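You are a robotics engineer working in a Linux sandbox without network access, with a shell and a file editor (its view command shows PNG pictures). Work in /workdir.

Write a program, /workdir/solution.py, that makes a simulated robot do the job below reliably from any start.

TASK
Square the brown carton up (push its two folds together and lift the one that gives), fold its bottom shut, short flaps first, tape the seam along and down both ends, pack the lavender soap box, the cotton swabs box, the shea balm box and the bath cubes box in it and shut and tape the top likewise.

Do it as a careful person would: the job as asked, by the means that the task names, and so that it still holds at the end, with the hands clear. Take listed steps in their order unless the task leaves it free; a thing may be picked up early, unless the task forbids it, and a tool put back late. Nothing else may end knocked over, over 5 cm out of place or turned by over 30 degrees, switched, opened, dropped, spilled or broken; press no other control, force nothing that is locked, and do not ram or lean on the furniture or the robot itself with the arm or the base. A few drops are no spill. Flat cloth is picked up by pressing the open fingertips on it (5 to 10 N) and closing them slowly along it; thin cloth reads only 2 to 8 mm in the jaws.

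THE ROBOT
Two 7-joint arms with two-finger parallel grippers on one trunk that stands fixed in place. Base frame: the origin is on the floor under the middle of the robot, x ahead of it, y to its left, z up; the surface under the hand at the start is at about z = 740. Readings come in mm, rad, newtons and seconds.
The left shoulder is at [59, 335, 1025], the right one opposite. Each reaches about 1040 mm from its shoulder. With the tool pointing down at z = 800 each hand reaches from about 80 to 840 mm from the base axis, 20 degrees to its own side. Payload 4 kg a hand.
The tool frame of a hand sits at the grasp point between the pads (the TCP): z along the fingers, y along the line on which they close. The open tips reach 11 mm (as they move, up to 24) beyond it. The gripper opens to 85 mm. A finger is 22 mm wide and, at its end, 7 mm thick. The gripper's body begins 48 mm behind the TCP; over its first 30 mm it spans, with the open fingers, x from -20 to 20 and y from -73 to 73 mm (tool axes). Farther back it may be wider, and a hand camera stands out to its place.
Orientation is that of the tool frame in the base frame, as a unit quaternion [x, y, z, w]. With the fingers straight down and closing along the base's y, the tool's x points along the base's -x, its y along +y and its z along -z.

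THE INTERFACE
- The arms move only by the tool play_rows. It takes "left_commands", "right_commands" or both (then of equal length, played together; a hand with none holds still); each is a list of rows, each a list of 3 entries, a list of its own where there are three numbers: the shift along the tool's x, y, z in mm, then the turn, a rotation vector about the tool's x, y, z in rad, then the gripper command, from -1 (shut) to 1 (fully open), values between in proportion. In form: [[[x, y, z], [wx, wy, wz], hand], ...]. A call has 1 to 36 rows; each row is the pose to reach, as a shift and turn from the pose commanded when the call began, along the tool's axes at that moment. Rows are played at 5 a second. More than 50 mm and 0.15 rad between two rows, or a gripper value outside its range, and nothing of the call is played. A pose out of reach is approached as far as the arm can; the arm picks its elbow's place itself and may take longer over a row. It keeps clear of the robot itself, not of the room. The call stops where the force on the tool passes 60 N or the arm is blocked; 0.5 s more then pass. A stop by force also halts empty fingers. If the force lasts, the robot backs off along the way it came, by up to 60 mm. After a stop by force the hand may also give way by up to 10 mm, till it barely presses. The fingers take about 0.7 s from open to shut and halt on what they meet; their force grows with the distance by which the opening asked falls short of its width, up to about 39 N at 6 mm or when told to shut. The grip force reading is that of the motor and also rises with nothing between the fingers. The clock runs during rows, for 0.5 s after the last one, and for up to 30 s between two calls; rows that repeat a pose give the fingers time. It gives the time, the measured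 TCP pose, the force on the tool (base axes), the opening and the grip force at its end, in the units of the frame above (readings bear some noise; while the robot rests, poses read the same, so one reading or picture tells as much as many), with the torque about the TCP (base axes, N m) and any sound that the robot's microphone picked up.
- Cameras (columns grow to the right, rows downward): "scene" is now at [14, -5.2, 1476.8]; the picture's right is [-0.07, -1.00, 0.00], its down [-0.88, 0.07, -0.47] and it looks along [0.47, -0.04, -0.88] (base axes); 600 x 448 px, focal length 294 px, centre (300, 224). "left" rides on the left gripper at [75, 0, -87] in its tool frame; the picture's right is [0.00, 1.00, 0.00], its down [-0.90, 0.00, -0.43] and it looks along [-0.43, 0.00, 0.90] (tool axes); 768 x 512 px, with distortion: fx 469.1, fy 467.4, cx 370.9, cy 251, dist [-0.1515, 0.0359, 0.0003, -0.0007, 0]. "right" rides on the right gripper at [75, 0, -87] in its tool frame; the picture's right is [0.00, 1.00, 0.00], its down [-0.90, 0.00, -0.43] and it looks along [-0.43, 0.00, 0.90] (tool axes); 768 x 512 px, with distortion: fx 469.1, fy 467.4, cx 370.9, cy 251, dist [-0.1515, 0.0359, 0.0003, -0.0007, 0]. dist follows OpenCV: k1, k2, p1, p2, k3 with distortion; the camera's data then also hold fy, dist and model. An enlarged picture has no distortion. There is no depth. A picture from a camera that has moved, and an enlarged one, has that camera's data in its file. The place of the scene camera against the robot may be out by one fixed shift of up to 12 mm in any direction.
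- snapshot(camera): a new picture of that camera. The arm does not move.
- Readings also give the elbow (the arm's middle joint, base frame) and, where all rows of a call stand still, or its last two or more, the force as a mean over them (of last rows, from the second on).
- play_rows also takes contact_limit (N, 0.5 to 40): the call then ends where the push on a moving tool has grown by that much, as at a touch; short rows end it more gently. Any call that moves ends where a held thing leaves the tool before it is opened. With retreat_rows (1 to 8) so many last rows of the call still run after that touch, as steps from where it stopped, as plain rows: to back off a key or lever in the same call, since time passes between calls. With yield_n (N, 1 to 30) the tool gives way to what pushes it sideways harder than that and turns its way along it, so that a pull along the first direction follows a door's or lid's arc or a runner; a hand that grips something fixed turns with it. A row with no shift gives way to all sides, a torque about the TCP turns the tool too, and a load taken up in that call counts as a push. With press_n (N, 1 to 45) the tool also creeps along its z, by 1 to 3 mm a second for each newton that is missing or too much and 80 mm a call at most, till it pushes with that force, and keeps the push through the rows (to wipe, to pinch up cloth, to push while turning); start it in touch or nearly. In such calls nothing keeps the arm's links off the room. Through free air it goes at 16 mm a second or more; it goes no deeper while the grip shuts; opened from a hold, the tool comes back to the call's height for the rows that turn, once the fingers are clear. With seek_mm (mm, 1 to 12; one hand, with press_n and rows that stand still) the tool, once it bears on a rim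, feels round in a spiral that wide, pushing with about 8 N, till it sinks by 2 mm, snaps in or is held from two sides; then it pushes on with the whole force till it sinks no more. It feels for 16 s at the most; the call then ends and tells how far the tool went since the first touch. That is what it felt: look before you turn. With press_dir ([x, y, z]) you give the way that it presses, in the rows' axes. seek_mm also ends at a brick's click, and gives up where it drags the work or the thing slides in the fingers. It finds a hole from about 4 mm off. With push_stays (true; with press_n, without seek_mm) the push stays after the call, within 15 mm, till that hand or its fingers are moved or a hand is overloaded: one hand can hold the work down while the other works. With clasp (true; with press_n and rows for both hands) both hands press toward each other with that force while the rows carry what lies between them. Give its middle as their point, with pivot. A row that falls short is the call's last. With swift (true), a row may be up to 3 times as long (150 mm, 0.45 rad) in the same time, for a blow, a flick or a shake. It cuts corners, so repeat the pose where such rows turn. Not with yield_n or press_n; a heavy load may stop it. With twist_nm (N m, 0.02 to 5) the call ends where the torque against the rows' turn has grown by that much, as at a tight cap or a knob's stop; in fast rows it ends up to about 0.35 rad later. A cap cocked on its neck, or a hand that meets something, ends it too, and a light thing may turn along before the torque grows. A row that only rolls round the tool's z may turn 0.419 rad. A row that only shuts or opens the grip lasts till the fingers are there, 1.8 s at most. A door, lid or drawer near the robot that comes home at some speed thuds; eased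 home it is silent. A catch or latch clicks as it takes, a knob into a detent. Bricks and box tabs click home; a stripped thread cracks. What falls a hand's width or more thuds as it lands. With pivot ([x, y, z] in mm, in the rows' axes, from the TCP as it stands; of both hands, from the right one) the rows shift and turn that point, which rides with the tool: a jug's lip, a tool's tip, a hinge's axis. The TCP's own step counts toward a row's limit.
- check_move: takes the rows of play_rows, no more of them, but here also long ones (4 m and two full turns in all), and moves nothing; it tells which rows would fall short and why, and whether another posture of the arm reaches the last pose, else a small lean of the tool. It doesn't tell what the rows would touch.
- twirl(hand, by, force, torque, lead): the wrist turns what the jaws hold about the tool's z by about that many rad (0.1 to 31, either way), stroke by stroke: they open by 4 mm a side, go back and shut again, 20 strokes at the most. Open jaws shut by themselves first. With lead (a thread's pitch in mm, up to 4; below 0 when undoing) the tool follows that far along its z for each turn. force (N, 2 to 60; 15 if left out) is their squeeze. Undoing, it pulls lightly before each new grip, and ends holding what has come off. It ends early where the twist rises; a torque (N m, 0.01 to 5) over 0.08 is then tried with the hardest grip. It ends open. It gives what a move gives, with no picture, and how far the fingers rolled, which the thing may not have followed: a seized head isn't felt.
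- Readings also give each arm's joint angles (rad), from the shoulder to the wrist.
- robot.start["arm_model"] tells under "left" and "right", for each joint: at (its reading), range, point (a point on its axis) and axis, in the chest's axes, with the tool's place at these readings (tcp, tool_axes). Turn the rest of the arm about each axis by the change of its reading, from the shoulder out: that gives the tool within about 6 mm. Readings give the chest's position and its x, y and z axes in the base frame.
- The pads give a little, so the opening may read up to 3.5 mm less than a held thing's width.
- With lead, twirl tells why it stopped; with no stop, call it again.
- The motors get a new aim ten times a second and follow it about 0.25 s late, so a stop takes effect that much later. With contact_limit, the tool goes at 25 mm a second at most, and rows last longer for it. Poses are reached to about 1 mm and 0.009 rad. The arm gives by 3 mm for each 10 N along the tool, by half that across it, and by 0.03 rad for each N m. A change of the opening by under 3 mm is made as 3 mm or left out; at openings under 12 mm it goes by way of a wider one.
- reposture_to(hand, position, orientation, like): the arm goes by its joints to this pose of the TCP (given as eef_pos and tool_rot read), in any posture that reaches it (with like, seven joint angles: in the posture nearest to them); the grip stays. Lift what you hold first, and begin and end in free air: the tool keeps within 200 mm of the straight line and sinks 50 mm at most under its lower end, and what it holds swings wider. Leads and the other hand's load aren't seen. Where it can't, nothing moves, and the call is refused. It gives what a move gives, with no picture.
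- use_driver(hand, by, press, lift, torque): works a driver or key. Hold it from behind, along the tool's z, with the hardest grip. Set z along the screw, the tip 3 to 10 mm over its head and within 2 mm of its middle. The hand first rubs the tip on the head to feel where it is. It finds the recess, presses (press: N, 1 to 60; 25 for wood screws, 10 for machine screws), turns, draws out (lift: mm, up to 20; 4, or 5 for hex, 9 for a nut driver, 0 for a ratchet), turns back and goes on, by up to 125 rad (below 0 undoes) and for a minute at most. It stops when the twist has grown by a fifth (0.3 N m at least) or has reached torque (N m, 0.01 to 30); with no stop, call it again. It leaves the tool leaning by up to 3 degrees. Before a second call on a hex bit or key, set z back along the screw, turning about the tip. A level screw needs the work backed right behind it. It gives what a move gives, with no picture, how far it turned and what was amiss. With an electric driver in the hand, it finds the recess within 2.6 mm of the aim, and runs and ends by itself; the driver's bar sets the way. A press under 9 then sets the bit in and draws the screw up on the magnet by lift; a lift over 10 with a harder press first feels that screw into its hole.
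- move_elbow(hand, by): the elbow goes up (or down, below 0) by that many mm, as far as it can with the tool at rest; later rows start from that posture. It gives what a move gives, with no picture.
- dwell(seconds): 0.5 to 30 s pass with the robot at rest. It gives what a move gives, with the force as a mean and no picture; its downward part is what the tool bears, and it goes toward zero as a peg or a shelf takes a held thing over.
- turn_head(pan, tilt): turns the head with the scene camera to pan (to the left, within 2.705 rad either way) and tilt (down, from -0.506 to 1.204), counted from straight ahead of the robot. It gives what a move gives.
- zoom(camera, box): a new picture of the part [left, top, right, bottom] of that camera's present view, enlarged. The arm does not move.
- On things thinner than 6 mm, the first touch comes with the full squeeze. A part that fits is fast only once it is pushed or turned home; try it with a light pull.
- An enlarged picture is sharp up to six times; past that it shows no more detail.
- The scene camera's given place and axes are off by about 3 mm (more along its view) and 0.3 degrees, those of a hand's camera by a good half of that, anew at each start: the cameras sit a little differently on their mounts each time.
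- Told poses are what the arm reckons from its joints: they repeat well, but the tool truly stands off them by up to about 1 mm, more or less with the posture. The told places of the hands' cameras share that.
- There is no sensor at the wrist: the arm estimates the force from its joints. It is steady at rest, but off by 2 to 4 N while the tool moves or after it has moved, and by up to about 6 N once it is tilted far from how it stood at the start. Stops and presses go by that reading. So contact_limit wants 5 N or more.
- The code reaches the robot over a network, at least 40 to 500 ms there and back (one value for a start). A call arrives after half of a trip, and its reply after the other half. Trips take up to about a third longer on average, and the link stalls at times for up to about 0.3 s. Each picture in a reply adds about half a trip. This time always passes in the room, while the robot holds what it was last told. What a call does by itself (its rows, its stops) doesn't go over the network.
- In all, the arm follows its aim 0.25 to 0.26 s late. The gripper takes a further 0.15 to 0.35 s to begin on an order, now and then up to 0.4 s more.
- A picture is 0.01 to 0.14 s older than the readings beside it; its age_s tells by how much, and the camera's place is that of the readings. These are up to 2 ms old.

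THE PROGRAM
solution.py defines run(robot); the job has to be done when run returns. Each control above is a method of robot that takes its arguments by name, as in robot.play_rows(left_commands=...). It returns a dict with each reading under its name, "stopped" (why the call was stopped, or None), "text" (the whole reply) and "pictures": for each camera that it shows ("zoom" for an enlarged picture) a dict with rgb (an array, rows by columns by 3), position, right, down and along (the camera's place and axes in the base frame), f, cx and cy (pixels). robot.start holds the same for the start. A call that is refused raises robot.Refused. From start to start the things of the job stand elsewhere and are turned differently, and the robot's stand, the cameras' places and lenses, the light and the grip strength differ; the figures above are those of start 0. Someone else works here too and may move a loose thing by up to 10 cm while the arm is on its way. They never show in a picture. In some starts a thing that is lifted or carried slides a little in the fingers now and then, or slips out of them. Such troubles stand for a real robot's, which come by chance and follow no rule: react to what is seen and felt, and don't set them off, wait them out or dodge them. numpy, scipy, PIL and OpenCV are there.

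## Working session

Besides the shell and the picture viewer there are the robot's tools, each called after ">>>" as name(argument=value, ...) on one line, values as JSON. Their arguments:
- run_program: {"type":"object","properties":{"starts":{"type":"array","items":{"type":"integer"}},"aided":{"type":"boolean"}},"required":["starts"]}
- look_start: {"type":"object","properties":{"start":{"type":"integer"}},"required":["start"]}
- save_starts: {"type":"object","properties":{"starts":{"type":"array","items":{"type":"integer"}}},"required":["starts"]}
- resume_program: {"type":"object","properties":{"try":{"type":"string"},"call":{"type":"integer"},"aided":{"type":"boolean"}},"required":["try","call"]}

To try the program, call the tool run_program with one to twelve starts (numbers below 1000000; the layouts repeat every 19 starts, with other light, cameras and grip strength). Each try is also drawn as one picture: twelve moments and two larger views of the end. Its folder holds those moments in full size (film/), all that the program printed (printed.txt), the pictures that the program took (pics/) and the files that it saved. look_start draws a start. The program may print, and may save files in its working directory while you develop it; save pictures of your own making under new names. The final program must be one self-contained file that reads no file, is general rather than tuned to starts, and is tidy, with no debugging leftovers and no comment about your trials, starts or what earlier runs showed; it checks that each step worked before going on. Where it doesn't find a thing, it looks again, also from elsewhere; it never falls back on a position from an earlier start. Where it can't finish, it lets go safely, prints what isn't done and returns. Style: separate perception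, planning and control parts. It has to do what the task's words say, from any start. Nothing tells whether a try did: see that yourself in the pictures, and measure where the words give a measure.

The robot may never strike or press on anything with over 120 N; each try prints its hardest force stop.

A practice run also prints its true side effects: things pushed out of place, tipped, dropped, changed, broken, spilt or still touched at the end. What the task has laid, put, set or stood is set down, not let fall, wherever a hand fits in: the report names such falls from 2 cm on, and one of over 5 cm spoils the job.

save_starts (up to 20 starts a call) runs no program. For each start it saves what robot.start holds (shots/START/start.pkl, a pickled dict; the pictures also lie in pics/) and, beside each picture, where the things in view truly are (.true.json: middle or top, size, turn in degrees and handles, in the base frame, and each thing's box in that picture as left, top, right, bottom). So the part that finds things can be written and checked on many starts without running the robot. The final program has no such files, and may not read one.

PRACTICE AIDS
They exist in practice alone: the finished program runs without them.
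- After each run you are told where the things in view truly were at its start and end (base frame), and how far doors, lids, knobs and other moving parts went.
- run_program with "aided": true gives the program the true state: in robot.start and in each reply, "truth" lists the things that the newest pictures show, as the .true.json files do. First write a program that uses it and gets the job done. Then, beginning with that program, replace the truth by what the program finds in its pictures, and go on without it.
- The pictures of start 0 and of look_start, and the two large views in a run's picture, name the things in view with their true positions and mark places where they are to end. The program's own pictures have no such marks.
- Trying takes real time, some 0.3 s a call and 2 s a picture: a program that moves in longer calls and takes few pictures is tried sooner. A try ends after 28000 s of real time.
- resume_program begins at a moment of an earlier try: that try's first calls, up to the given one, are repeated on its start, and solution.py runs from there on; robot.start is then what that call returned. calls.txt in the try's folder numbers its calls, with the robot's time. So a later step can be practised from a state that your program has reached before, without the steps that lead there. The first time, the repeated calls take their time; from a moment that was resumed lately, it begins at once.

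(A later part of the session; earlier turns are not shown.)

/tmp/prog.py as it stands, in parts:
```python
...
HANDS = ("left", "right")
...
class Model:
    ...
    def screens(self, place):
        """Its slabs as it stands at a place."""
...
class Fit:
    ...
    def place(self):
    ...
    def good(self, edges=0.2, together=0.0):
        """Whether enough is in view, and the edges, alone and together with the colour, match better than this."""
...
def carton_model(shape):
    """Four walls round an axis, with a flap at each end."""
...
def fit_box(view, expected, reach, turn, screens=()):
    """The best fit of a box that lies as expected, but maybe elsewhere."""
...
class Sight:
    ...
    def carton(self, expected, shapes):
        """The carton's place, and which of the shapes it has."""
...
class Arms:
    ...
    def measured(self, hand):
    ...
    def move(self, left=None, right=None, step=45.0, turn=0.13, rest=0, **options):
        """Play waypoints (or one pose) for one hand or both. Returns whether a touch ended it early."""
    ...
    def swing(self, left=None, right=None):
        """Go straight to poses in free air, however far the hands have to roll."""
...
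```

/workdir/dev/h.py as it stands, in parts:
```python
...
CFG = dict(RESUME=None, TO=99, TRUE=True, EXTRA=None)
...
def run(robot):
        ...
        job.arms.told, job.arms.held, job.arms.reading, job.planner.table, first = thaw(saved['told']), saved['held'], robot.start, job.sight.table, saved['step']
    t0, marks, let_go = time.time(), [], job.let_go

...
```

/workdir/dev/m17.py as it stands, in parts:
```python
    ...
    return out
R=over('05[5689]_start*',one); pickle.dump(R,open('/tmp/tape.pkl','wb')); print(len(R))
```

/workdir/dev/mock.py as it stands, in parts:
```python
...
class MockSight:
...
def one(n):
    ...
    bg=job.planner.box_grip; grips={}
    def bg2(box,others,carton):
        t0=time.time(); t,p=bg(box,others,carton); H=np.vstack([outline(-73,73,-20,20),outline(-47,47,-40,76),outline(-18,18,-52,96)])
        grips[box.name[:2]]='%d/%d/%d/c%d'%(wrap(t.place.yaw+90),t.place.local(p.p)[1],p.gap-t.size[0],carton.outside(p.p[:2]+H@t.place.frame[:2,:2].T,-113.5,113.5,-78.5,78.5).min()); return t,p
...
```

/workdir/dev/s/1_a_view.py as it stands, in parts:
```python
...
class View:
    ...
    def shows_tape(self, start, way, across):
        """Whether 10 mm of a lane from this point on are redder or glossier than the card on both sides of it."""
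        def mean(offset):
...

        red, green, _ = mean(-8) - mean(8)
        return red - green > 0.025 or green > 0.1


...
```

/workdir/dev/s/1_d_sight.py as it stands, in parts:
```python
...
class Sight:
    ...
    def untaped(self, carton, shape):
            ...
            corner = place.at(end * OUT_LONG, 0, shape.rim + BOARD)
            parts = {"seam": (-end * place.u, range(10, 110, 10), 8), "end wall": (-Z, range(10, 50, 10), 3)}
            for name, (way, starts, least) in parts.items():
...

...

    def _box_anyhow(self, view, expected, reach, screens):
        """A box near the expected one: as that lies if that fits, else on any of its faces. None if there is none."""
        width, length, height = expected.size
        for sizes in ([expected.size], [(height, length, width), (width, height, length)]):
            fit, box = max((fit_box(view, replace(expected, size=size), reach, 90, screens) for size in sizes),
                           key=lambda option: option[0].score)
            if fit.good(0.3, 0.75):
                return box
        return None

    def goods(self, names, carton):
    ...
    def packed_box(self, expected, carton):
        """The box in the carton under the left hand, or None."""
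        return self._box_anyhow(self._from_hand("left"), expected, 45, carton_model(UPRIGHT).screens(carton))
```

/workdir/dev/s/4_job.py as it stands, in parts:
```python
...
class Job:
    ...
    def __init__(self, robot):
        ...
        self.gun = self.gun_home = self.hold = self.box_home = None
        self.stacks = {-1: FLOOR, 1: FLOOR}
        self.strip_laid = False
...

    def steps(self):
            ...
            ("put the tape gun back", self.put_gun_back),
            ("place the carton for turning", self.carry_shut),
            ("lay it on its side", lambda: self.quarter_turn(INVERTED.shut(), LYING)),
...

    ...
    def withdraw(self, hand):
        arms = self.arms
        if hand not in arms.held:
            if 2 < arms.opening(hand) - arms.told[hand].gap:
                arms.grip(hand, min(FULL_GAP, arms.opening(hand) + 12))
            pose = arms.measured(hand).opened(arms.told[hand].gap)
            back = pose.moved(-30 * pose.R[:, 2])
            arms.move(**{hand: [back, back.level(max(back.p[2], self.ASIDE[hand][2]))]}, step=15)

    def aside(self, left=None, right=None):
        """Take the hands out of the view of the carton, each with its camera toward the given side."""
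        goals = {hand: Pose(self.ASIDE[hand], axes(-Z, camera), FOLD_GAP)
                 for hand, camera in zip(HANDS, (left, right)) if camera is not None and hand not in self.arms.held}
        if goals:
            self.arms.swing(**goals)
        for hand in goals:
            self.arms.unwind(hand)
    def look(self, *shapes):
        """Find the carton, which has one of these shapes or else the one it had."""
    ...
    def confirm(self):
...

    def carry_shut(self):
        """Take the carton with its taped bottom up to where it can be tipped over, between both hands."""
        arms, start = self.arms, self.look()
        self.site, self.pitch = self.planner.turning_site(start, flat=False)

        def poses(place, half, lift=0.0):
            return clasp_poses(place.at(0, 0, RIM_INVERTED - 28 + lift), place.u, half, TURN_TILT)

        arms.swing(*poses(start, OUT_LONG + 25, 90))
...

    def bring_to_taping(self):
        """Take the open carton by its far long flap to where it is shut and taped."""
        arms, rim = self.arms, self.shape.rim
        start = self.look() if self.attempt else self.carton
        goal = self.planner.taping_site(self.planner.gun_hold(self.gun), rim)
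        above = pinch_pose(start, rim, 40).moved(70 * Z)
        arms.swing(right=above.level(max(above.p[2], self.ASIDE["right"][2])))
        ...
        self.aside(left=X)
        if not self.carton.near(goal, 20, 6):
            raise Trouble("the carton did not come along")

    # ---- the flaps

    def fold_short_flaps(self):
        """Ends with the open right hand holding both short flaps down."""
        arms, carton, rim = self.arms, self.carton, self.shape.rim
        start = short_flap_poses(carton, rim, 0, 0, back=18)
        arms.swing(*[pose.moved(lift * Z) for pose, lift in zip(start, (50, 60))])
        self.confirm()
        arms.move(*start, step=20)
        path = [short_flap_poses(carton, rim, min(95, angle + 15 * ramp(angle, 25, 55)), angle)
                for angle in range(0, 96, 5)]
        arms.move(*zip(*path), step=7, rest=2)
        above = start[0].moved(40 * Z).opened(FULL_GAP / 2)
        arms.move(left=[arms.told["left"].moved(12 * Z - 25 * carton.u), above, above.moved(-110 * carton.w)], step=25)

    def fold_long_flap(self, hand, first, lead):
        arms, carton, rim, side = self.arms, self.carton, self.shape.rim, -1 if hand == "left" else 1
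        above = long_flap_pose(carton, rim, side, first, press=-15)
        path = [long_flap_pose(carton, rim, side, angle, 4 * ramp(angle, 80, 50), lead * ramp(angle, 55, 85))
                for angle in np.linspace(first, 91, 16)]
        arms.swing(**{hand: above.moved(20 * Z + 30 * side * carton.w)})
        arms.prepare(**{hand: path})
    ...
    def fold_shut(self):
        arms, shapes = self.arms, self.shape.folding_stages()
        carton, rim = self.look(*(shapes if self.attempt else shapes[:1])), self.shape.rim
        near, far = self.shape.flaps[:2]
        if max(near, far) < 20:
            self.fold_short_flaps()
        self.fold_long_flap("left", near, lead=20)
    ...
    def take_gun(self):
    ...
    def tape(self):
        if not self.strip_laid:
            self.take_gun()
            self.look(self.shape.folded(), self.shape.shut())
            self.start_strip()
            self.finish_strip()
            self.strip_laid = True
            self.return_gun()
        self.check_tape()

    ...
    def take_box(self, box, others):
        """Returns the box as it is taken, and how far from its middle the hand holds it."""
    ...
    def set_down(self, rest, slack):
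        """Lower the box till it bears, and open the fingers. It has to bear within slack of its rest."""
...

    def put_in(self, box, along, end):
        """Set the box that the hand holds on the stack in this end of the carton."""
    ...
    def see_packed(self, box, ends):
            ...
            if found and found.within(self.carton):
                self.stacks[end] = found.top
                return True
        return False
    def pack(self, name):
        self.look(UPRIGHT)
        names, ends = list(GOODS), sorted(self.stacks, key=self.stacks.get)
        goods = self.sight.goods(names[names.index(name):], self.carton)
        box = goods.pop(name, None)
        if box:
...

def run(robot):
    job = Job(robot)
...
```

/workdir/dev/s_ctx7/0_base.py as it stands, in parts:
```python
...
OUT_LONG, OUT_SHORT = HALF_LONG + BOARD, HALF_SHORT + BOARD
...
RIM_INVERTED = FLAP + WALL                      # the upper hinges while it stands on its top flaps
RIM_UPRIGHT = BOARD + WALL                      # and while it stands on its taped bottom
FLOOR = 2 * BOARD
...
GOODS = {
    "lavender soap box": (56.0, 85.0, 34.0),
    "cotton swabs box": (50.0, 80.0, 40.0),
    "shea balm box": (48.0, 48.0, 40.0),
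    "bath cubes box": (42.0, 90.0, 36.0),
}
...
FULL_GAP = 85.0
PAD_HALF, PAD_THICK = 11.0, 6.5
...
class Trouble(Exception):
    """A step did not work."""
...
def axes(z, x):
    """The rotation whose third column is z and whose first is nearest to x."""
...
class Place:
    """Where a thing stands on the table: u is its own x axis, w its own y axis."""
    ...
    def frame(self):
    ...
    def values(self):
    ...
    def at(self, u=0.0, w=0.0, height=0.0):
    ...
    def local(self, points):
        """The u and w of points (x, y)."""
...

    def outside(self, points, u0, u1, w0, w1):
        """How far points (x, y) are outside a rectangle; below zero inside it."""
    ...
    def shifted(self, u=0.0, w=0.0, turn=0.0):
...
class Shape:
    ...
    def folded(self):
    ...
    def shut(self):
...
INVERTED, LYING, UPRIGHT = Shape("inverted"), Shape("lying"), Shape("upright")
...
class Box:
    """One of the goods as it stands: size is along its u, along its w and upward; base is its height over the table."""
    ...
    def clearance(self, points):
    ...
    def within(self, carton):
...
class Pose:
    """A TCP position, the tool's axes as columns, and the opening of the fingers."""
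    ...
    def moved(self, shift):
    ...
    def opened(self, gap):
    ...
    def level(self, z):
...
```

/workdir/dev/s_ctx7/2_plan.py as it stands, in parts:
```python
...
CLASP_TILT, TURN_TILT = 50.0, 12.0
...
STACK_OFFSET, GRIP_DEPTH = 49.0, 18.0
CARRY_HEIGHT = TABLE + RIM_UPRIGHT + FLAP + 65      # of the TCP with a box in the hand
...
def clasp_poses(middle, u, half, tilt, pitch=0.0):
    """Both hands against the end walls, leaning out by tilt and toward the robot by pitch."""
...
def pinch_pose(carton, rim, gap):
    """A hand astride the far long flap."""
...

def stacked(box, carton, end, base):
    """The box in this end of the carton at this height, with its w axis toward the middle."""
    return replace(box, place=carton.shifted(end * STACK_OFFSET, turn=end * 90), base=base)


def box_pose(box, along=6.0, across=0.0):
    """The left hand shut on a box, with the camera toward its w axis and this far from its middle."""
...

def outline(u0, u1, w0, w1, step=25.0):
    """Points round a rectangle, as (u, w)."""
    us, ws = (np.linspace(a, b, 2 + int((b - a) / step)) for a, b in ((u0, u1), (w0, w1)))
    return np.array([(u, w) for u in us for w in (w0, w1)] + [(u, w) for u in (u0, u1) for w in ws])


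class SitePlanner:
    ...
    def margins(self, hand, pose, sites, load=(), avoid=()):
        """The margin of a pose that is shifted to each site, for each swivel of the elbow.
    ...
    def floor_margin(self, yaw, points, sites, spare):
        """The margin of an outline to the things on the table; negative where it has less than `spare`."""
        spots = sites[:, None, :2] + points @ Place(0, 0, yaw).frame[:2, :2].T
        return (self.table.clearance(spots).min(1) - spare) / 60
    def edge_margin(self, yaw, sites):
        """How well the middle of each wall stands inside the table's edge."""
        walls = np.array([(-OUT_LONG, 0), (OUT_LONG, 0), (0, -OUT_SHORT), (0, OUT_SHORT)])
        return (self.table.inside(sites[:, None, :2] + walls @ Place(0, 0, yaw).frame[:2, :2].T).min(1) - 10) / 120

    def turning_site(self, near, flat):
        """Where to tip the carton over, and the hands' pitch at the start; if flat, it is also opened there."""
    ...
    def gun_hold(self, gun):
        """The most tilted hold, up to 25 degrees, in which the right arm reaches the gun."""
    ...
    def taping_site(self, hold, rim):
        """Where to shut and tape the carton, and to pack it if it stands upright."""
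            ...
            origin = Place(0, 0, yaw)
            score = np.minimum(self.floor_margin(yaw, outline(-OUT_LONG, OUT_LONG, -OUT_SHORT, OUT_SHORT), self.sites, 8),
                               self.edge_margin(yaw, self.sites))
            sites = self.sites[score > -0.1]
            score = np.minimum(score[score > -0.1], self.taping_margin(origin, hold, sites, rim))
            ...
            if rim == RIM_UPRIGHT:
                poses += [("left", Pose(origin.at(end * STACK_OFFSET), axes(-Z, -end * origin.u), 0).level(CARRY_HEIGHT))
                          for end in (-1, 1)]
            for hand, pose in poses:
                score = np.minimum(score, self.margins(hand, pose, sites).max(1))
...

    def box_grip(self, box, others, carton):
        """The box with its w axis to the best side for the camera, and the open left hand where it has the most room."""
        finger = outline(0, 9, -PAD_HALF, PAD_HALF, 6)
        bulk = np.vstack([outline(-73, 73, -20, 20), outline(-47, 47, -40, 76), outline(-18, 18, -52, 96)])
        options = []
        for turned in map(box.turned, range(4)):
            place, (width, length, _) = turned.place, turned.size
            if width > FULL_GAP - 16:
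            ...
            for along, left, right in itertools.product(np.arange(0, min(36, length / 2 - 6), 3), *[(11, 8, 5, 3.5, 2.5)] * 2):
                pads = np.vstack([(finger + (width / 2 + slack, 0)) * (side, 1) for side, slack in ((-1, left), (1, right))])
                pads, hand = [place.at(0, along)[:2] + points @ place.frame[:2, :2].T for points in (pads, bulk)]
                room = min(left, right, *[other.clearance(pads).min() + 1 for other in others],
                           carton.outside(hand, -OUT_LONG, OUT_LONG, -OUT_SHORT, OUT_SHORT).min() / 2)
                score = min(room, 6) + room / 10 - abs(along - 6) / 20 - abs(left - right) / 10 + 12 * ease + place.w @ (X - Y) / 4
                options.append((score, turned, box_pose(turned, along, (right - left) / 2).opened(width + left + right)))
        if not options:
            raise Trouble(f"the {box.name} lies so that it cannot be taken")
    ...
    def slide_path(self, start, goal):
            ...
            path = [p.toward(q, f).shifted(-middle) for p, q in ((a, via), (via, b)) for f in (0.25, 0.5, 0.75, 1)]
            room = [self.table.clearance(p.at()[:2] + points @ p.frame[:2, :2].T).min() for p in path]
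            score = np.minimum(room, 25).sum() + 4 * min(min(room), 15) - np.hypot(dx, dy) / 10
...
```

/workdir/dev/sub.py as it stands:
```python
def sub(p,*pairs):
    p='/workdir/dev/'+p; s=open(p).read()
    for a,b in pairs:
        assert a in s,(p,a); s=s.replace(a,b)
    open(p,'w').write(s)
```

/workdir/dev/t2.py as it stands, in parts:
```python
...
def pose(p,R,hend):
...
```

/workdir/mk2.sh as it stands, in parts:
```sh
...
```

View /tmp/a.png

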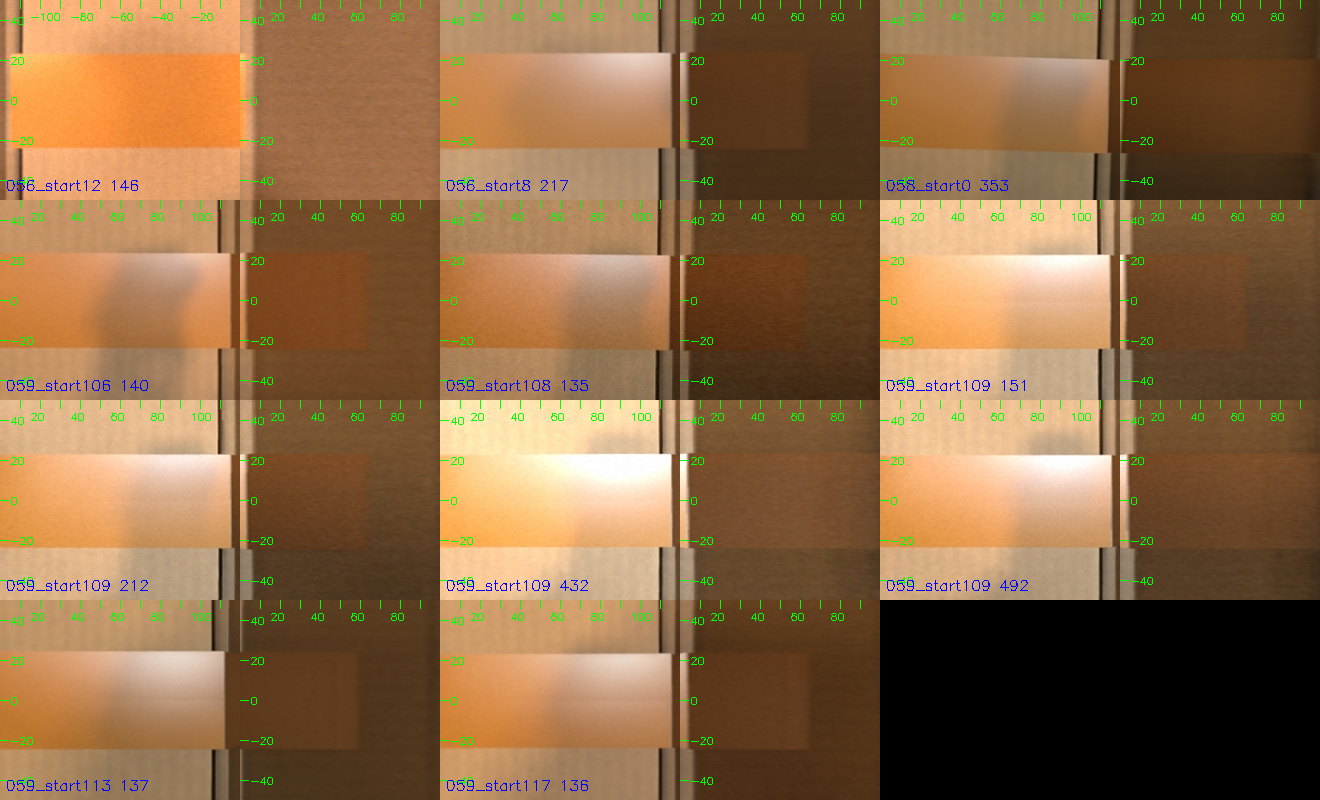

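```bash
cd /workdir/dev; python3 - <<'E'
exec(open('sub.py').read())
sub('s/1_a_view.py',('''are redder or glossier than the card on both sides of it."""''','''stand out from the card on both sides of it, as tape does."""'''),
('''        red, green, _ = mean(-8) - mean(8)
        return red - green > 0.025 or green > 0.1''','''        contrast = mean(-8) - mean(8)
        return contrast[0] - contrast[1] > 0.025 or np.abs(contrast).max() > 0.07'''))
sub('s/1_d_sight.py',('range(10, 110, 10), 8)','range(10, 110, 10), 7)'))
import pickle,numpy as np
R=pickle.load(open('/tmp/tape.pkl','rb'))
ok=lambda a:(a[:,0]-a[:,1]>0.025)|(np.abs(a[:,:3]).max(1)>0.07)
print([(r,n,int(ok(T).sum()),int(ok(W[:4]).sum())) for r,n,c,T,W,im in R if ok(T).sum()<10 or ok(W[:4]).sum()<4])
print(sorted(round(float(np.sort(W[:4,0]-W[:4,1])[1]),3) for r,n,c,T,W,im in R)[:10])
E
cd ..; ./lgs.sh 249 300 runs/059_start117 | cut -c1-260
```

```text
[('056_start12', 146, 10, 0), ('059_start106', 140, 8, 4), ('059_start109', 151, 9, 4), ('059_start109', 432, 9, 4)]
[-0.002, 0.045, 0.051, 0.055, 0.063, 0.065, 0.069, 0.07, 0.07, 0.071]
249 616s aside:1750 |l 430,211,1034 e -0.3,1.1,-0.7 F 0,-2,1
250 0s zoom look:1756 BBF=90 LBF=89 BTF=1 FTF=0 LTF=0 RTF=0 BW=90 LW=89 F[519.0, -159.0, 792.0] y-140.0 t90
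251 0s zoom pack:2188 BBF=90 LBF=89 BTF=1 FTF=0 LTF=0 RTF=0 BW=90 LW=89 F[519.0, -159.0, 792.0] y-140.0 t90
252 621s take_box:2127 |l 421,291,933 e -0.7,0.4,-1.7 F -0,-1,2
253 0s snap take_box:2128 BBF=90 LBF=89 BTF=1 FTF=0 LTF=0 RTF=0 BW=90 LW=89 F[519.0, -159.0, 792.0] y-140.0 t90
254 624s take_box:2127 |l 419,290,843 e -1.0,0.2,-1.5 F 1,-0,1
255 0s snap take_box:2128 BBF=90 LBF=89 BTF=1 FTF=0 LTF=0 RTF=0 BW=90 LW=89 F[519.0, -159.0, 792.0] y-140.0 t90
256 628s take_box:2132 |l 419,290,828 e -0.8,-0.1,-1.8 F 1,1,2
257 629s take_box:2133 |l 419,290,811 e -0.2,-0.0,-1.5 F 1,1,-0
258 631s take_box:2134 |l 419,290,783 e -0.5,-0.1,-1.7 F -1,0,2
259 0s snap take_box:2136 BBF=90 LBF=89 BTF=1 FTF=0 LTF=0 RTF=0 BW=90 LW=89 F[519.0, -159.0, 792.0] y-140.0 t90
260 634s take_box:2139 |l 419,290,783 e -0.6,-0.0,-1.6 F -1,0,2 op 41.6/8
261 636s put_in:2168 |l 418,290,984 e -1.2,0.8,-1.5 F 1,0,0 op 41.6/8
262 0s zoom confirm:1760 LBF=89 BTF=1 FTF=0 LTF=0 RTF=0 BW=90 LW=89 RW=89 F[519.0, -159.0, 792.0] y-140.0 t90
263 640s put_in:2170 |l 433,-43,984 e 0.0,0.0,0.0 F 1,1,3 ## stop 13 (left hand): left
264 642s withdraw:1743 |l 432,-43,1035 e -0.4,0.3,0.0 F 0,2,1
265 643s withdraw:1743 |r 428,-520,1065 e -0.5,0.2,-0.2 F 1,1,1
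266 648s aside:1750 |l 430,209,1036 e -0.2,-0.7,0.9 F 1,-1,2 |r 430,-520,1034 e -0.2,-0.3,-0.5 F 1,1,1
267 0s zoom look:1756 BBF=90 LBF=89 BTF=1 FTF=0 LTF=0 RTF=0 BW=90 LW=89 F[519.0, -159.0, 792.0] y-140.0 t90
268 0s zoom pack:2188 BBF=90 LBF=89 BTF=1 FTF=0 LTF=0 RTF=0 BW=90 LW=89 F[519.0, -159.0, 792.0] y-140.0 t90
269 654s turn pack:2188
270 0s snap pack:2188 BBF=90 LBF=89 BTF=1 FTF=0 LTF=0 RTF=0 BW=90 LW=89 RW=89 F[519.0, -159.0, 792.0] y-140.0 t90
271 0s zoom pack:2188 BBF=90 LBF=89 BTF=1 FTF=0 LTF=0 RTF=0 BW=90 LW=89 RW=89 F[519.0, -159.0, 792.0] y-140.0 t90
272 662s take_box:2127 |l 399,-4,931 e -0.2,-0.9,0.1 F -0,1,3
273 0s snap take_box:2128 BBF=90 FBF=90 LBF=89 RBF=89 BTF=0 FTF=0 LTF=0 RTF=0 BW=90 LW=89 RW=89 F[519.0, -159.0, 792.0] y-140.0 t90
274 666s take_box:2127 |l 411,-1,896 e 0.0,0.0,0.0 F 0,-1,8 ## stops so far: 1, the hardest at 80 N / stop 8 (left hand): the force on the tool passed its limit at 80 N (
275 669s withdraw:1740 |l 416,-4,915 e 4.6,-2.8,18.2 F 4,3,30 op 86.8/4 ## stops so far: 1, the hardest at 80 N
276 672s withdraw:1743 |l 414,-1,1034 e 0.7,0.2,-1.0 F 1,2,1 ## stops so far: 1, the hardest at 80 N
277 674s withdraw:1743 |r 430,-520,1065 e -0.0,0.5,-0.2 F 0,-0,1 ## stops so far: 1, the hardest at 80 N
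278 676s aside:1750 |l 432,210,1036 e 1.5,-0.2,0.6 F 1,1,2 |r 430,-520,1034 e 0.2,0.2,-0.9 F 0,1,2 ## stops so far: 1, the hardest at 80 N
279 0s zoom look:1756 BBF=90 LBF=89 BTF=1 FTF=0 LTF=0 RTF=0 BW=90 LW=89 RW=89 F[528.0, -158.0, 792.0] y-141.0 t90
280 0s zoom pack:2188 BBF=90 LBF=89 BTF=1 FTF=0 LTF=0 RTF=0 BW=90 LW=89 RW=89 F[528.0, -158.0, 792.0] y-141.0 t90
281 682s turn pack:2188 ## stops so far: 1, the hardest at 80 N
282 0s snap pack:2188 BBF=90 LBF=89 BTF=1 FTF=0 LTF=0 RTF=0 BW=90 LW=89 RW=89 F[528.0, -158.0, 792.0] y-141.0 t90
283 0s zoom pack:2188 BBF=90 LBF=89 BTF=1 FTF=0 LTF=0 RTF=0 BW=90 LW=89 RW=89 F[528.0, -158.0, 792.0] y-141.0 t90
284 691s take_box:2127 |l 421,13,930 e 0.6,1.3,-0.4 F 1,0,-0 ## stops so far: 1, the hardest at 80 N
285 0s snap take_box:2128 BBF=90 FBF=90 LBF=89 RBF=89 BTF=1 FTF=0 LTF=0 RTF=0 BW=90 LW=89 RW=89 F[528.0, -158.0, 792.0] y-141.0 t90
286 695s take_box:2127 |l 420,13,840 e 0.2,1.8,-0.4 F 0,2,-1 ## stops so far: 1, the hardest at 80 N
287 0s snap take_box:2128 BBF=90 FBF=90 LBF=89 RBF=89 BTF=5 LTF=0 RTF=0 BW=90 LW=89 RW=89 F[537.0, -172.0, 792.0] y-142.0 t90
288 699s take_box:2132 |l 420,13,824 e -0.4,1.7,-1.2 F 0,1,2 ## stops so far: 1, the hardest at 80 N
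289 700s take_box:2133 |l 420,13,808 e -0.3,1.9,-0.7 F 1,2,0 ## stops so far: 1, the hardest at 80 N
290 702s take_box:2134 |l 420,13,780 e -0.3,2.0,-0.4 F -1,-2,0 ## stops so far: 1, the hardest at 80 N
291 0s snap take_box:2136 BBF=90 FBF=90 LBF=89 RBF=89 BTF=4 LTF=0 RTF=0 BW=90 LW=89 RW=89 F[540.0, -176.0, 792.0] y-142.0 t90
292 706s take_box:2139 |l 420,13,781 e -0.0,2.3,-0.1 F -1,-2,3 op 41.6/7 ## stops so far: 1, the hardest at 80 N
293 708s put_in:2168 |l 420,12,984 e 0.2,0.7,-1.3 F 2,1,0 op 41.6/7 ## stops so far: 1, the hardest at 80 N
294 0s zoom confirm:1760 BBF=90 LBF=89 BTF=4 FTF=0 LTF=0 RTF=0 BW=90 LW=89 RW=89 F[540.0, -176.0, 792.0] y-142.0 t90
295 710s withdraw:1743 |r 430,-520,1063 e -0.3,0.3,-0.9 F 0,-0,1 ## stops so far: 1, the hardest at 80 N
296 711s return_box:2157 |l 420,12,984 e 0.2,0.7,-1.6 F 2,0,0 op 41.6/7 ## stops so far: 1, the hardest at 80 N
297 713s return_box:2158 |l 420,12,984 e 0.2,0.7,-1.6 F 2,0,0 op 41.6/7 ## stops so far: 1, the hardest at 80 N
298 715s return_box:2159 |l 419,13,809 e -1.0,1.7,-1.4 F -0,-0,0 op 41.6/7 ## stops so far: 1, the hardest at 80 N
299 718s set_down:2147 |l 420,13,780 e 0.0,0.0,0.0 F -0,-1,4 op 41.6/7 ## stops so far: 1, the hardest at 80 N / stop 8 (left hand): the force on the tool changed by as m
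300 720s set_down:2149 |l 420,13,780 e 0.0,0.0,0.0 F -0,-1,4 ## stops so far: 1, the hardest at 80 N
```

```bash
cd /workdir/dev; python3 - <<'E'
exec(open('sub.py').read())
sub('s/2_plan.py',
('''def outline(u0, u1, w0, w1, step=25.0):
    """Points round a rectangle, as (u, w)."""
    us, ws = (np.linspace(a, b, 2 + int((b - a) / step)) for a, b in ((u0, u1), (w0, w1)))
    return np.array([(u, w) for u in us for w in (w0, w1)] + [(u, w) for u in (u0, u1) for w in ws])
''','''def packing_poses(carton):
    """The left hand over both ends of the open carton."""
    return [Pose(carton.at(end * STACK_OFFSET), axes(-Z, -end * carton.u), 0).level(CARRY_HEIGHT) for end in (-1, 1)]


def outline(u0, u1, w0, w1, step=25.0):
    """Points round a rectangle, as (u, w)."""
    us, ws = (np.linspace(a, b, 2 + int((b - a) / step)) for a, b in ((u0, u1), (w0, w1)))
    return np.array([(u, w) for u in us for w in (w0, w1)] + [(u, w) for u in (u0, u1) for w in ws])


CARTON_SIDES = (-OUT_LONG, OUT_LONG, -OUT_SHORT, OUT_SHORT)
HAND_OUTLINE = np.vstack([outline(-20, 20, -73, 73), outline(-40, 76, -47, 47), outline(-52, 96, -18, 18)])
HAND_ROOM = 8.0             # what a hand that takes a box needs between itself and the carton


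def hand_room(pose, carton):
    """How far a hand that points down stays from the open carton."""
    return carton.outside(pose.p[:2] + HAND_OUTLINE @ pose.R[:2, :2].T, *CARTON_SIDES).min()
'''),
('''outline(-OUT_LONG, OUT_LONG, -OUT_SHORT, OUT_SHORT), self.sites, 8),
                               self.edge_margin(yaw, self.sites))
            sites = self.sites[score > -0.1]''','''outline(*CARTON_SIDES), self.sites, 8), self.edge_margin(yaw, self.sites))
            sites = self.sites[score > -0.1]'''),
('''                poses += [("left", Pose(origin.at(end * STACK_OFFSET), axes(-Z, -end * origin.u), 0).level(CARRY_HEIGHT))
                          for end in (-1, 1)]
''','''                poses += [("left", pose) for pose in packing_poses(origin)]
'''),
('''    def box_grip(self, box, others, carton):
        """The box with its w axis to the best side for the camera, and the open left hand where it has the most room."""
        finger = outline(0, 9, -PAD_HALF, PAD_HALF, 6)
        bulk = np.vstack([outline(-73, 73, -20, 20), outline(-47, 47, -40, 76), outline(-18, 18, -52, 96)])
        options = []
        for turned in map(box.turned, range(4)):
''','''    def site_clear_of(self, grasp, carton):
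        """The nearest place where the open carton can be packed and leaves the left hand room for this grasp."""
        origin = Place(0, 0, carton.yaw)
        room = np.array([hand_room(grasp.moved(-site), origin) for site in self.sites])
        score = np.min([(room - HAND_ROOM) / 120, self.edge_margin(carton.yaw, self.sites),
                        self.floor_margin(carton.yaw, outline(*CARTON_SIDES), self.sites, 8),
                        self.margins("right", pinch_pose(origin, RIM_UPRIGHT, 0), self.sites).max(1),
                        *[self.margins("left", pose, self.sites).max(1) for pose in packing_poses(origin)]], 0)
        i = np.argmax(np.minimum(score, 0.12) - np.hypot(self.sites[:, 0] - carton.x, self.sites[:, 1] - carton.y) / 1000)
        if score[i] < 0:
            raise Trouble("there is no room to draw the carton away from the box")
        return Place(*self.sites[i, :2], carton.yaw)

    def box_grip(self, box, others, carton, quarters=range(4)):
        """The box with its w axis to the best side for the camera, and the open left hand where it has the most room."""
        finger, options = outline(0, 9, -PAD_HALF, PAD_HALF, 6), []
        for turned in map(box.turned, quarters):
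'''),
('''                pads, hand = [place.at(0, along)[:2] + points @ place.frame[:2, :2].T for points in (pads, bulk)]
                room = min(left, right, *[other.clearance(pads).min() + 1 for other in others],
                           carton.outside(hand, -OUT_LONG, OUT_LONG, -OUT_SHORT, OUT_SHORT).min() / 2)
                score = min(room, 6) + room / 10 - abs(along - 6) / 20 - abs(left - right) / 10 + 12 * ease + place.w @ (X - Y) / 4
                options.append((score, turned, box_pose(turned, along, (right - left) / 2).opened(width + left + right)))
''','''                pads = place.at(0, along)[:2] + pads @ place.frame[:2, :2].T
                grasp = box_pose(turned, along, (right - left) / 2).opened(width + left + right)
                room = min(left, right, hand_room(grasp, carton) / 2, *[other.clearance(pads).min() + 1 for other in others])
                score = min(room, 6) + room / 10 - abs(along - 6) / 20 - abs(left - right) / 10 + 12 * ease + place.w @ (X - Y) / 4
                options.append((score, turned, grasp))
'''))
sub('s/4_job.py',
('''            ("place the carton for turning", self.carry_shut),''','''            ("place the carton for turning", self.bring_to_turning),'''),
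('''    def carry_shut(self):
        """Take the carton with its taped bottom up to where it can be tipped over, between both hands."""
        arms, start = self.arms, self.look()
        self.site, self.pitch = self.planner.turning_site(start, flat=False)

        def poses(place, half, lift=0.0):
            return clasp_poses(place.at(0, 0, RIM_INVERTED - 28 + lift), place.u, half, TURN_TILT)
''','''    def carry_shut(self):
        """Take the carton, whose upper flaps are folded in, to its site between both hands."""
        arms, start = self.arms, self.carton

        def poses(place, half, lift=0.0):
            return clasp_poses(place.at(0, 0, self.shape.rim - 28 + lift), place.u, half, TURN_TILT)
'''),
('''    def bring_to_taping(self):
        """Take the open carton by its far long flap to where it is shut and taped."""
        arms, rim = self.arms, self.shape.rim
        start = self.look() if self.attempt else self.carton
        goal = self.planner.taping_site(self.planner.gun_hold(self.gun), rim)
        above''','''    def draw_open(self, goal):
        """Take the open carton by its far long flap to the goal."""
        arms, start, rim = self.arms, self.carton, self.shape.rim
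        above'''),
('''        if not self.carton.near(goal, 20, 6):
            raise Trouble("the carton did not come along")

''','''        if not self.carton.near(goal, 20, 6):
            raise Trouble("the carton did not come along")

    def bring_to_turning(self):
        self.site, self.pitch = self.planner.turning_site(self.look(), flat=False)
        self.carry_shut()

    def bring_to_taping(self):
        if self.attempt:
            self.look()
        self.site = self.planner.taping_site(self.planner.gun_hold(self.gun), self.shape.rim)
        self.draw_open(self.site)

    def bring_back(self):
        """Take the carton back to its site if it has left it."""
        if self.carton.near(self.site, 25, 8):
            return
        if any(self.shape.flaps):
            self.carry_shut()
            self.aside(left=-Y, right=X)
        else:
            self.draw_open(self.site)

'''),
('''        carton, rim = self.look(*(shapes if self.attempt else shapes[:1])), self.shape.rim
        near, far = self.shape.flaps[:2]
''','''        self.look(*(shapes if self.attempt else shapes[:1]))
        self.bring_back()
        carton, rim, (near, far, _) = self.carton, self.shape.rim, self.shape.flaps
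'''),
('''        if not self.strip_laid:
            self.take_gun()
            self.look(self.shape.folded(), self.shape.shut())
''','''        if not self.strip_laid:
            if self.attempt:
                self.look(self.shape.folded(), self.shape.shut())
            self.bring_back()
            self.take_gun()
            if not self.look(self.shape.folded(), self.shape.shut()).near(self.site, 30, 10):
                raise Trouble("the carton was moved")
'''),
('''        arms = self.arms
        for height in (150, 60, 60, 60):
            aimed, grasp = self.planner.box_grip(box, others, self.carton)
            arms.swing(left=grasp.moved(height * Z))
            box = self.sight.box(aimed, 105)
            if height < 100 and box.place.near(aimed.place, 8, 6):
                break
        aimed, grasp = self.planner.box_grip(box, others, self.carton)
        arms.swing(left=grasp.moved(45 * Z))
''','''        arms = self.arms
        aimed, grasp = self.planner.box_grip(box, others, self.carton)
        if hand_room(grasp, self.carton) < HAND_ROOM + 4:
            self.draw_open(self.planner.site_clear_of(grasp, self.carton))
        for height in (165, 60, 60, 60):
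            arms.swing(left=grasp.moved(height * Z))
            box = self.sight.box(aimed, 105)
            steady = box.place.near(aimed.place, 8, 6)
            aimed, grasp = self.planner.box_grip(box, others, self.carton, [0] if steady else range(4))
            if hand_room(grasp, self.carton) < HAND_ROOM or aimed.place.w @ box.place.w < 0.5:
                raise Trouble(f"the {box.name} was moved")
            if height < 100 and steady:
                break
        arms.swing(left=grasp.moved(45 * Z))
'''),
('''                self.stacks[end] = found.top
                return True''','''                for lane in self.stacks:
                    if found.clearance(self.carton.at(lane * np.arange(12, 90, 6)[:, None])).min() < 15:
                        self.stacks[lane] = max(self.stacks[lane], found.top)
                return True'''),
('''        self.look(UPRIGHT)
        names''','''        self.look(UPRIGHT)
        if not self.attempt:
            self.bring_back()
        names'''))
E
grep -n "def at" -A2 s/0_base.py | head; grep -n "def see_packed" -A16 s/4_job.py
```

```text
145:    def at(self, u=0.0, w=0.0, height=0.0):
146-        return np.array([self.x, self.y, TABLE + height]) + u * self.u + w * self.w
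147-
527:    def see_packed(self, box, ends):
528-        """Look for the box on the stacks in these ends of the carton. Returns whether it is there."""
529-        for end in ends:
530-            expected = stacked(box, self.carton, end, self.stacks[end])
531-            self.arms.swing(left=box_pose(expected).level(CARRY_HEIGHT).opened(FULL_GAP))
532-            found = self.sight.packed_box(expected, self.carton)
533-            if found and found.within(self.carton):
534-                for lane in self.stacks:
535-                    if found.clearance(self.carton.at(lane * np.arange(12, 90, 6)[:, None])).min() < 15:
536-                        self.stacks[lane] = max(self.stacks[lane], found.top)
537-                return True
538-        return False
539-
540-    def pack(self, name):
541-        self.look(UPRIGHT)
542-        if not self.attempt:
543-            self.bring_back()
```

```bash
cd /workdir/dev; python3 - <<'E'
exec(open('sub.py').read())
sub('s/0_base.py',('''    def outside(self, points, u0''','''    def spread(self, points):
        """The x and y of points (u, w)."""
        return (self.x, self.y) + points @ self.frame[:2, :2].T

    def outside(self, points, u0'''))
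sub('s/2_plan.py',('''def stacked(box, carton, end, base):
    """The box in this end of the carton at this height, with its w axis toward the middle."""
    return replace(box, place=carton.shifted(end * STACK_OFFSET, turn=end * 90), base=base)
''','''def stacked(box, carton, packed):
    """The box in either end of the carton with its w axis toward the middle, on what is packed there; the lower first.

    The places of the packed boxes are in the carton's frame.
    """
    options = []
    for end in (-1, 1):
        under = Place(end * STACK_OFFSET, 0, end * 90).spread(np.mgrid[-0.5:0.5:9j, -0.5:0.5:9j].T * box.size[:2])
        base = max([FLOOR] + [other.top for other in packed if other.clearance(under).min() < 1])
        options.append(replace(box, place=carton.shifted(end * STACK_OFFSET, turn=end * 90), base=base))
    return sorted(options, key=lambda option: option.base)
'''),
('points @ Place(0, 0, yaw).frame[:2, :2].T','Place(0, 0, yaw).spread(points)'),
('walls @ Place(0, 0, yaw).frame[:2, :2].T','Place(0, 0, yaw).spread(walls)'),
('''                pads = np.vstack([(finger + (width / 2 + slack, 0)) * (side, 1) for side, slack in ((-1, left), (1, right))])
                pads = place.at(0, along)[:2] + pads @ place.frame[:2, :2].T
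''','''                pads = place.spread(np.vstack([(finger + (width / 2 + slack, along)) * (side, 1)
                                               for side, slack in ((-1, left), (1, right))]))
'''),
('p.at()[:2] + points @ p.frame[:2, :2].T','p.spread(points)'))
sub('s/1_d_sight.py',('''    def _box_anyhow(self, view, expected, reach, screens):
        """A box near the expected one: as that lies if that fits, else on any of its faces. None if there is none."""
        width, length, height = expected.size
        for sizes in ([expected.size], [(height, length, width), (width, height, length)]):
            fit, box = max((fit_box(view, replace(expected, size=size), reach, 90, screens) for size in sizes),
                           key=lambda option: option[0].score)
            if fit.good(0.3, 0.75):
                return box
        return None
''','''    def _box_anyhow(self, view, expected, reach, screens, edges=0.3):
        """A box near the expected one: as that lies if that fits well, else on any of its faces. None if there is none."""
        width, length, height = expected.size
        options = [fit_box(view, expected, reach, 90, screens)]
        if not options[0][0].good(0.3, 0.75):
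            options += [fit_box(view, replace(expected, size=size), reach, 90, screens)
                        for size in ((height, length, width), (width, height, length))]
        options = [(fit, box) for fit, box in options if fit.good(edges, 0.75)]
        return max(options, key=lambda option: option[0].score)[1] if options else None
'''),('''expected, 45, carton_model(UPRIGHT).screens(carton))''','''expected, 45, carton_model(UPRIGHT).screens(carton), 0.15)'''))
s=open('s/4_job.py').read()
a=s.index('    def put_in(self'); b=s.index('def run(robot)')
s=s[:a]+'''    def put_in(self, box, along):
        """Set the box that the hand holds on the lower stack in the carton."""
        arms = self.arms
        rest = box_pose(stacked(box, self.carton, self.packed)[0], along).opened(arms.told["left"].gap)
        arms.move(left=arms.told["left"].level(CARRY_HEIGHT), step=30)
        self.confirm()
        arms.swing(left=rest.level(CARRY_HEIGHT))
        self.set_down(rest, 14)
        arms.move(left=arms.told["left"].level(CARRY_HEIGHT), step=20)

    def see_packed(self, box):
        """Look for the box on the stacks in the carton. Returns whether it is there."""
        carton = self.carton
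        for expected in stacked(box, carton, self.packed):
            self.arms.swing(left=box_pose(expected).level(CARRY_HEIGHT).opened(FULL_GAP))
            found = self.sight.packed_box(expected, carton)
            if found and found.within(carton):
                self.packed.append(replace(found, place=Place(*carton.local(found.place.at()), found.place.yaw - carton.yaw)))
                return True
        return False

    def pack(self, name):
        self.look(UPRIGHT)
        if not self.attempt:
            self.bring_back()
        goods = self.sight.goods(list(GOODS)[len(self.packed):], self.carton)
        box = goods.pop(name, None)
        if box:
            box, along = self.take_box(box, goods.values())
            self.put_in(box, along)
        if not self.see_packed(box or Box(name, self.carton, GOODS[name], FLOOR)):
            raise Trouble(f"the {name} is not in the carton")
        with suppress(Trouble):
            self.aside(left=X)


'''+s[b:]
open('s/4_job.py','w').write(s)
sub('s/4_job.py',('self.stacks = {-1: FLOOR, 1: FLOOR}','self.packed = []'),
('''            steady = box.place.near(aimed.place, 8, 6)
            aimed, grasp = self.planner.box_grip(box, others, self.carton, [0] if steady else range(4))
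            if hand_room(grasp, self.carton) < HAND_ROOM or aimed.place.w @ box.place.w < 0.5:
                raise Trouble(f"the {box.name} was moved")
''','''            steady = box.place.near(aimed.place, 8, 6)
            aimed, grasp = self.planner.box_grip(box, others, self.carton, quarters=[0])
            if hand_room(grasp, self.carton) < HAND_ROOM:
                raise Trouble(f"the {box.name} is too near the carton")
'''))
sub('mock.py',('def bg2(box,others,carton):','def bg2(box,others,carton,**k):'),('bg(box,others,carton);','bg(box,others,carton,**k);'))
E
sed -n 140,175p mock.py | cut -c1-220; (timeout 550 python3 mock.py 0 8 2>&1 | cut -c1-200 | tail -50)
```

```text
            step()
            if name.split()[0] in('square','place'): sites.append('(%d %d %d p%s)'%(job.carton.x,job.carton.y,job.carton.yaw,job.pitch))
    except Trouble as e: err=str(e)
    return n,r.worst,' '.join(sites)+f' calls {r.calls} rows {r.rows} elb {r.elb} {err} {list(grips.values())}',r.log
if __name__=='__main__':
    from multiprocessing import Pool
    ns=[int(a) for a in sys.argv[1:] if a[0]!='-'] or range(19); agg={}
    with Pool(2) as P:
        for n,worst,txt,log in P.imap(one,ns):
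            print(n,txt,flush=True)
            for k,v in worst.items(): agg.setdefault(k,[]).append((v,n))
            if '-v' in sys.argv:
                for w,q in log: print(w,*[f'{h[0]} {v}' for h,v in q.items()])
    G={}
    for k,v in agg.items(): G.setdefault((k[1].split(':')[0]+'<'+k[1].split('<')[-1].split(':')[0],k[0]),[]).extend((a,n,k[1].split('<')[0].split(':')[1]) for a,n in v)
    for k,v in sorted(G.items()): print(*k,'n=%d'%len({x[1] for x in v}),'%.3g@%d L%s'%min(v),'lines',*sorted({x[2] for x in v})[:6])
    open('/tmp/prog.py','w').write(src)
0 (500 -150 -90 p40) (470 -150 -140 p40) (480 -210 -96 p40) (480 -120 -140 p40) calls 242 rows 2486 elb 7  ['-56/6/22/c25', '-56/6/22/c154', '-56/6/22/c115', '-56/6/22/c80']
8 (400 -280 -96 p40) (460 -170 -140 p40) (450 -260 -96 p40) (450 -190 -140 p40) calls 242 rows 2504 elb 10  ['-86/5/22/c80', '-86/6/22/c139', '-86/5/22/c28', '-86/6/22/c186']
fold_short_flaps<fold_shut arms tip-link n=2 7.35@8 L1997 lines 1997
survey<survey l j7 n=1 0.0773@0 L1808 lines 1808
```

```bash
cd /workdir/dev; python3 - <<'E'
exec(open('sub.py').read())
sub('h.py',('''    t0, marks, let_go =''','''    if CFG.get('PATCH'):
        globals().update(job=job, arms=job.arms, robot=proxy); exec(open('/workdir/dev/' + CFG['PATCH']).read(), globals())
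    t0, marks, let_go ='''))
E
cat > pa1.py <<'E'
arms.told = {h: arms.measured(h) for h in HANDS}; job.site = job.carton; job.packed = []; robot.n = 266
for n in list(GOODS)[:3]: job.packed.append(stacked(Box(n, job.carton, GOODS[n], 0), Place(0, 0, 0), job.packed)[0])
print(job.packed, job.stacks)
E
cd ..; ./mk2.sh TO=99 TRUE=False ATTEMPTS=4 'RESUME="059_start117/s14.pkl"' 'PATCH="pa1.py"'; sed -n 262,270p runs/059_start117/calls.txt | cut -c1-150
```

```text
262 636.3 s zoom
263 640.0 s play_rows
264 641.6 s play_rows
265 643.1 s play_rows
266 647.9 s play_rows
267 648.2 s zoom
268 648.9 s zoom
269 653.8 s turn_head
270 654.1 s snapshot
```

>>> resume_program(try="059_start117", call=266, aided=true)

```text
start 117: the program ran to its end; ended at 958 s after 127 calls; force stops 0; side effects: none; picture: runs/060_start117/film.png
truly, at the start (base frame, mm): lavender soap box middle [481.0, 181.0, 761.0], turned 29.0 degrees; brown carton inside top [395.0, -125.0, 818.0], turned -90.0 degrees; cotton swabs box middle [495.0, 339.0, 764.0], turned 29.0 degrees; shea balm box middle [559.0, 226.0, 764.0], turned 29.0 degrees; bath cubes box middle [417.0, 295.0, 762.0], turned 29.0 degrees; grey goods tray middle [488.0, 260.0, 746.0], turned 29.0 degrees; brown carton left top flap middle [525.0, -90.0, 748.0], turned to 0.0 degrees (shut 90.0, open 0.0); brown carton front top flap middle [529.0, -125.0, 742.0], turned to 0.0 degrees (shut 90.0, open 0.0); brown carton left wall middle [440.0, -90.0, 748.0], turned to 2.0 degrees (shut 90.0, open 0.0); brown carton back top flap middle [529.0, -275.0, 751.0], turned to 0.0 degrees (shut 90.0, open 0.0); brown carton back wall middle [440.0, -275.0, 751.0], turned to 178.0 degrees (shut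 90.0, open 0.0); carton leaflet middle [770.0, -180.0, 873.0], turned -90.0 degrees; brown carton left bottom flap middle [355.0, -90.0, 748.0], turned to 0.0 degrees (shut 90.0, open 0.0); brown carton front bottom flap middle [351.0, -125.0, 742.0], turned to 0.0 degrees (shut 90.0, open 0.0); brown carton back bottom flap middle [351.0, -275.0, 751.0], turned to 0.0 degrees (shut 90.0, open 0.0); red tape gun middle [460.0, -519.0, 769.0], turned 0.0 degrees
truly, at the end (base frame, mm): brown carton middle [520.0, -160.0, 792.0], turned -140.0 degrees; red tape gun middle [459.0, -522.0, 769.0], turned -1.0 degrees; grey goods tray middle [488.0, 260.0, 746.0], turned 29.0 degrees; brown carton right top flap middle [414.0, -149.0, 839.0], turned to 89.8 degrees (shut 90.0, open 0.0); brown carton right wall middle [385.0, -173.0, 792.0], turned to 89.8 degrees (shut 90.0, open 0.0); brown carton front top flap middle [495.0, -131.0, 843.0], turned to 90.1 degrees (shut 90.0, open 0.0); brown carton left top flap middle [526.0, -54.0, 839.0], turned to 89.8 degrees (shut 90.0, open 0.0)
truly, parts that move: brown carton left top flap turns from 90 (shut) to 0 (open) degrees: 0 at the start, 0 to 91.1 on the way, 89.8 at the end; brown carton front top flap turns from 90 (shut) to 0 (open) degrees: 0 at the start, -0.7 to 90.2 on the way, 90.1 at the end; brown carton left wall turns from 90 (shut) to 0 (open) degrees: 2 at the start, 2 to 135 on the way, 89.8 at the end; brown carton back top flap turns from 90 (shut) to 0 (open) degrees: 0 at the start, -0.3 to 90 on the way, 90 at the end; brown carton back wall turns from 90 (shut) to 0 (open) degrees: 178 at the start, 45 to 178 on the way, 90.2 at the end; brown carton left bottom flap turns from 90 (shut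) to 0 (open) degrees: 0 at the start, 0 to 92.2 on the way, 89.7 at the end; brown carton front bottom flap turns from 90 (shut) to 0 (open) degrees: 0 at the start, 0 to 90.3 on the way, 90 at the end; brown carton back bottom flap turns from 90 (shut) to 0 (open) degrees: 0 at the start, 0 to 90.3 on the way, 90.1 at the end
[Box(name='lavender soap box', place=Place(x=np.float64(-49.0), y=np.float64(0.0), yaw=-90), size=(56.0, 85.0, 34.0), base=7.0), Box(name='cotton swabs box', place=Place(x=np.float64(49.0), y=np.float64(0.0), yaw=90), size=(50.0, 80.0, 40.0), base=7.0), Box(name='shea balm box', place=Place(x=np.float64(-49.0), y=np.float64(0.0), yaw=-90), size=(48.0, 48.0, 40.0), base=41.0)] {-1: 81.0, 1: 47.0}
s17=391 s18=393 539s real
```

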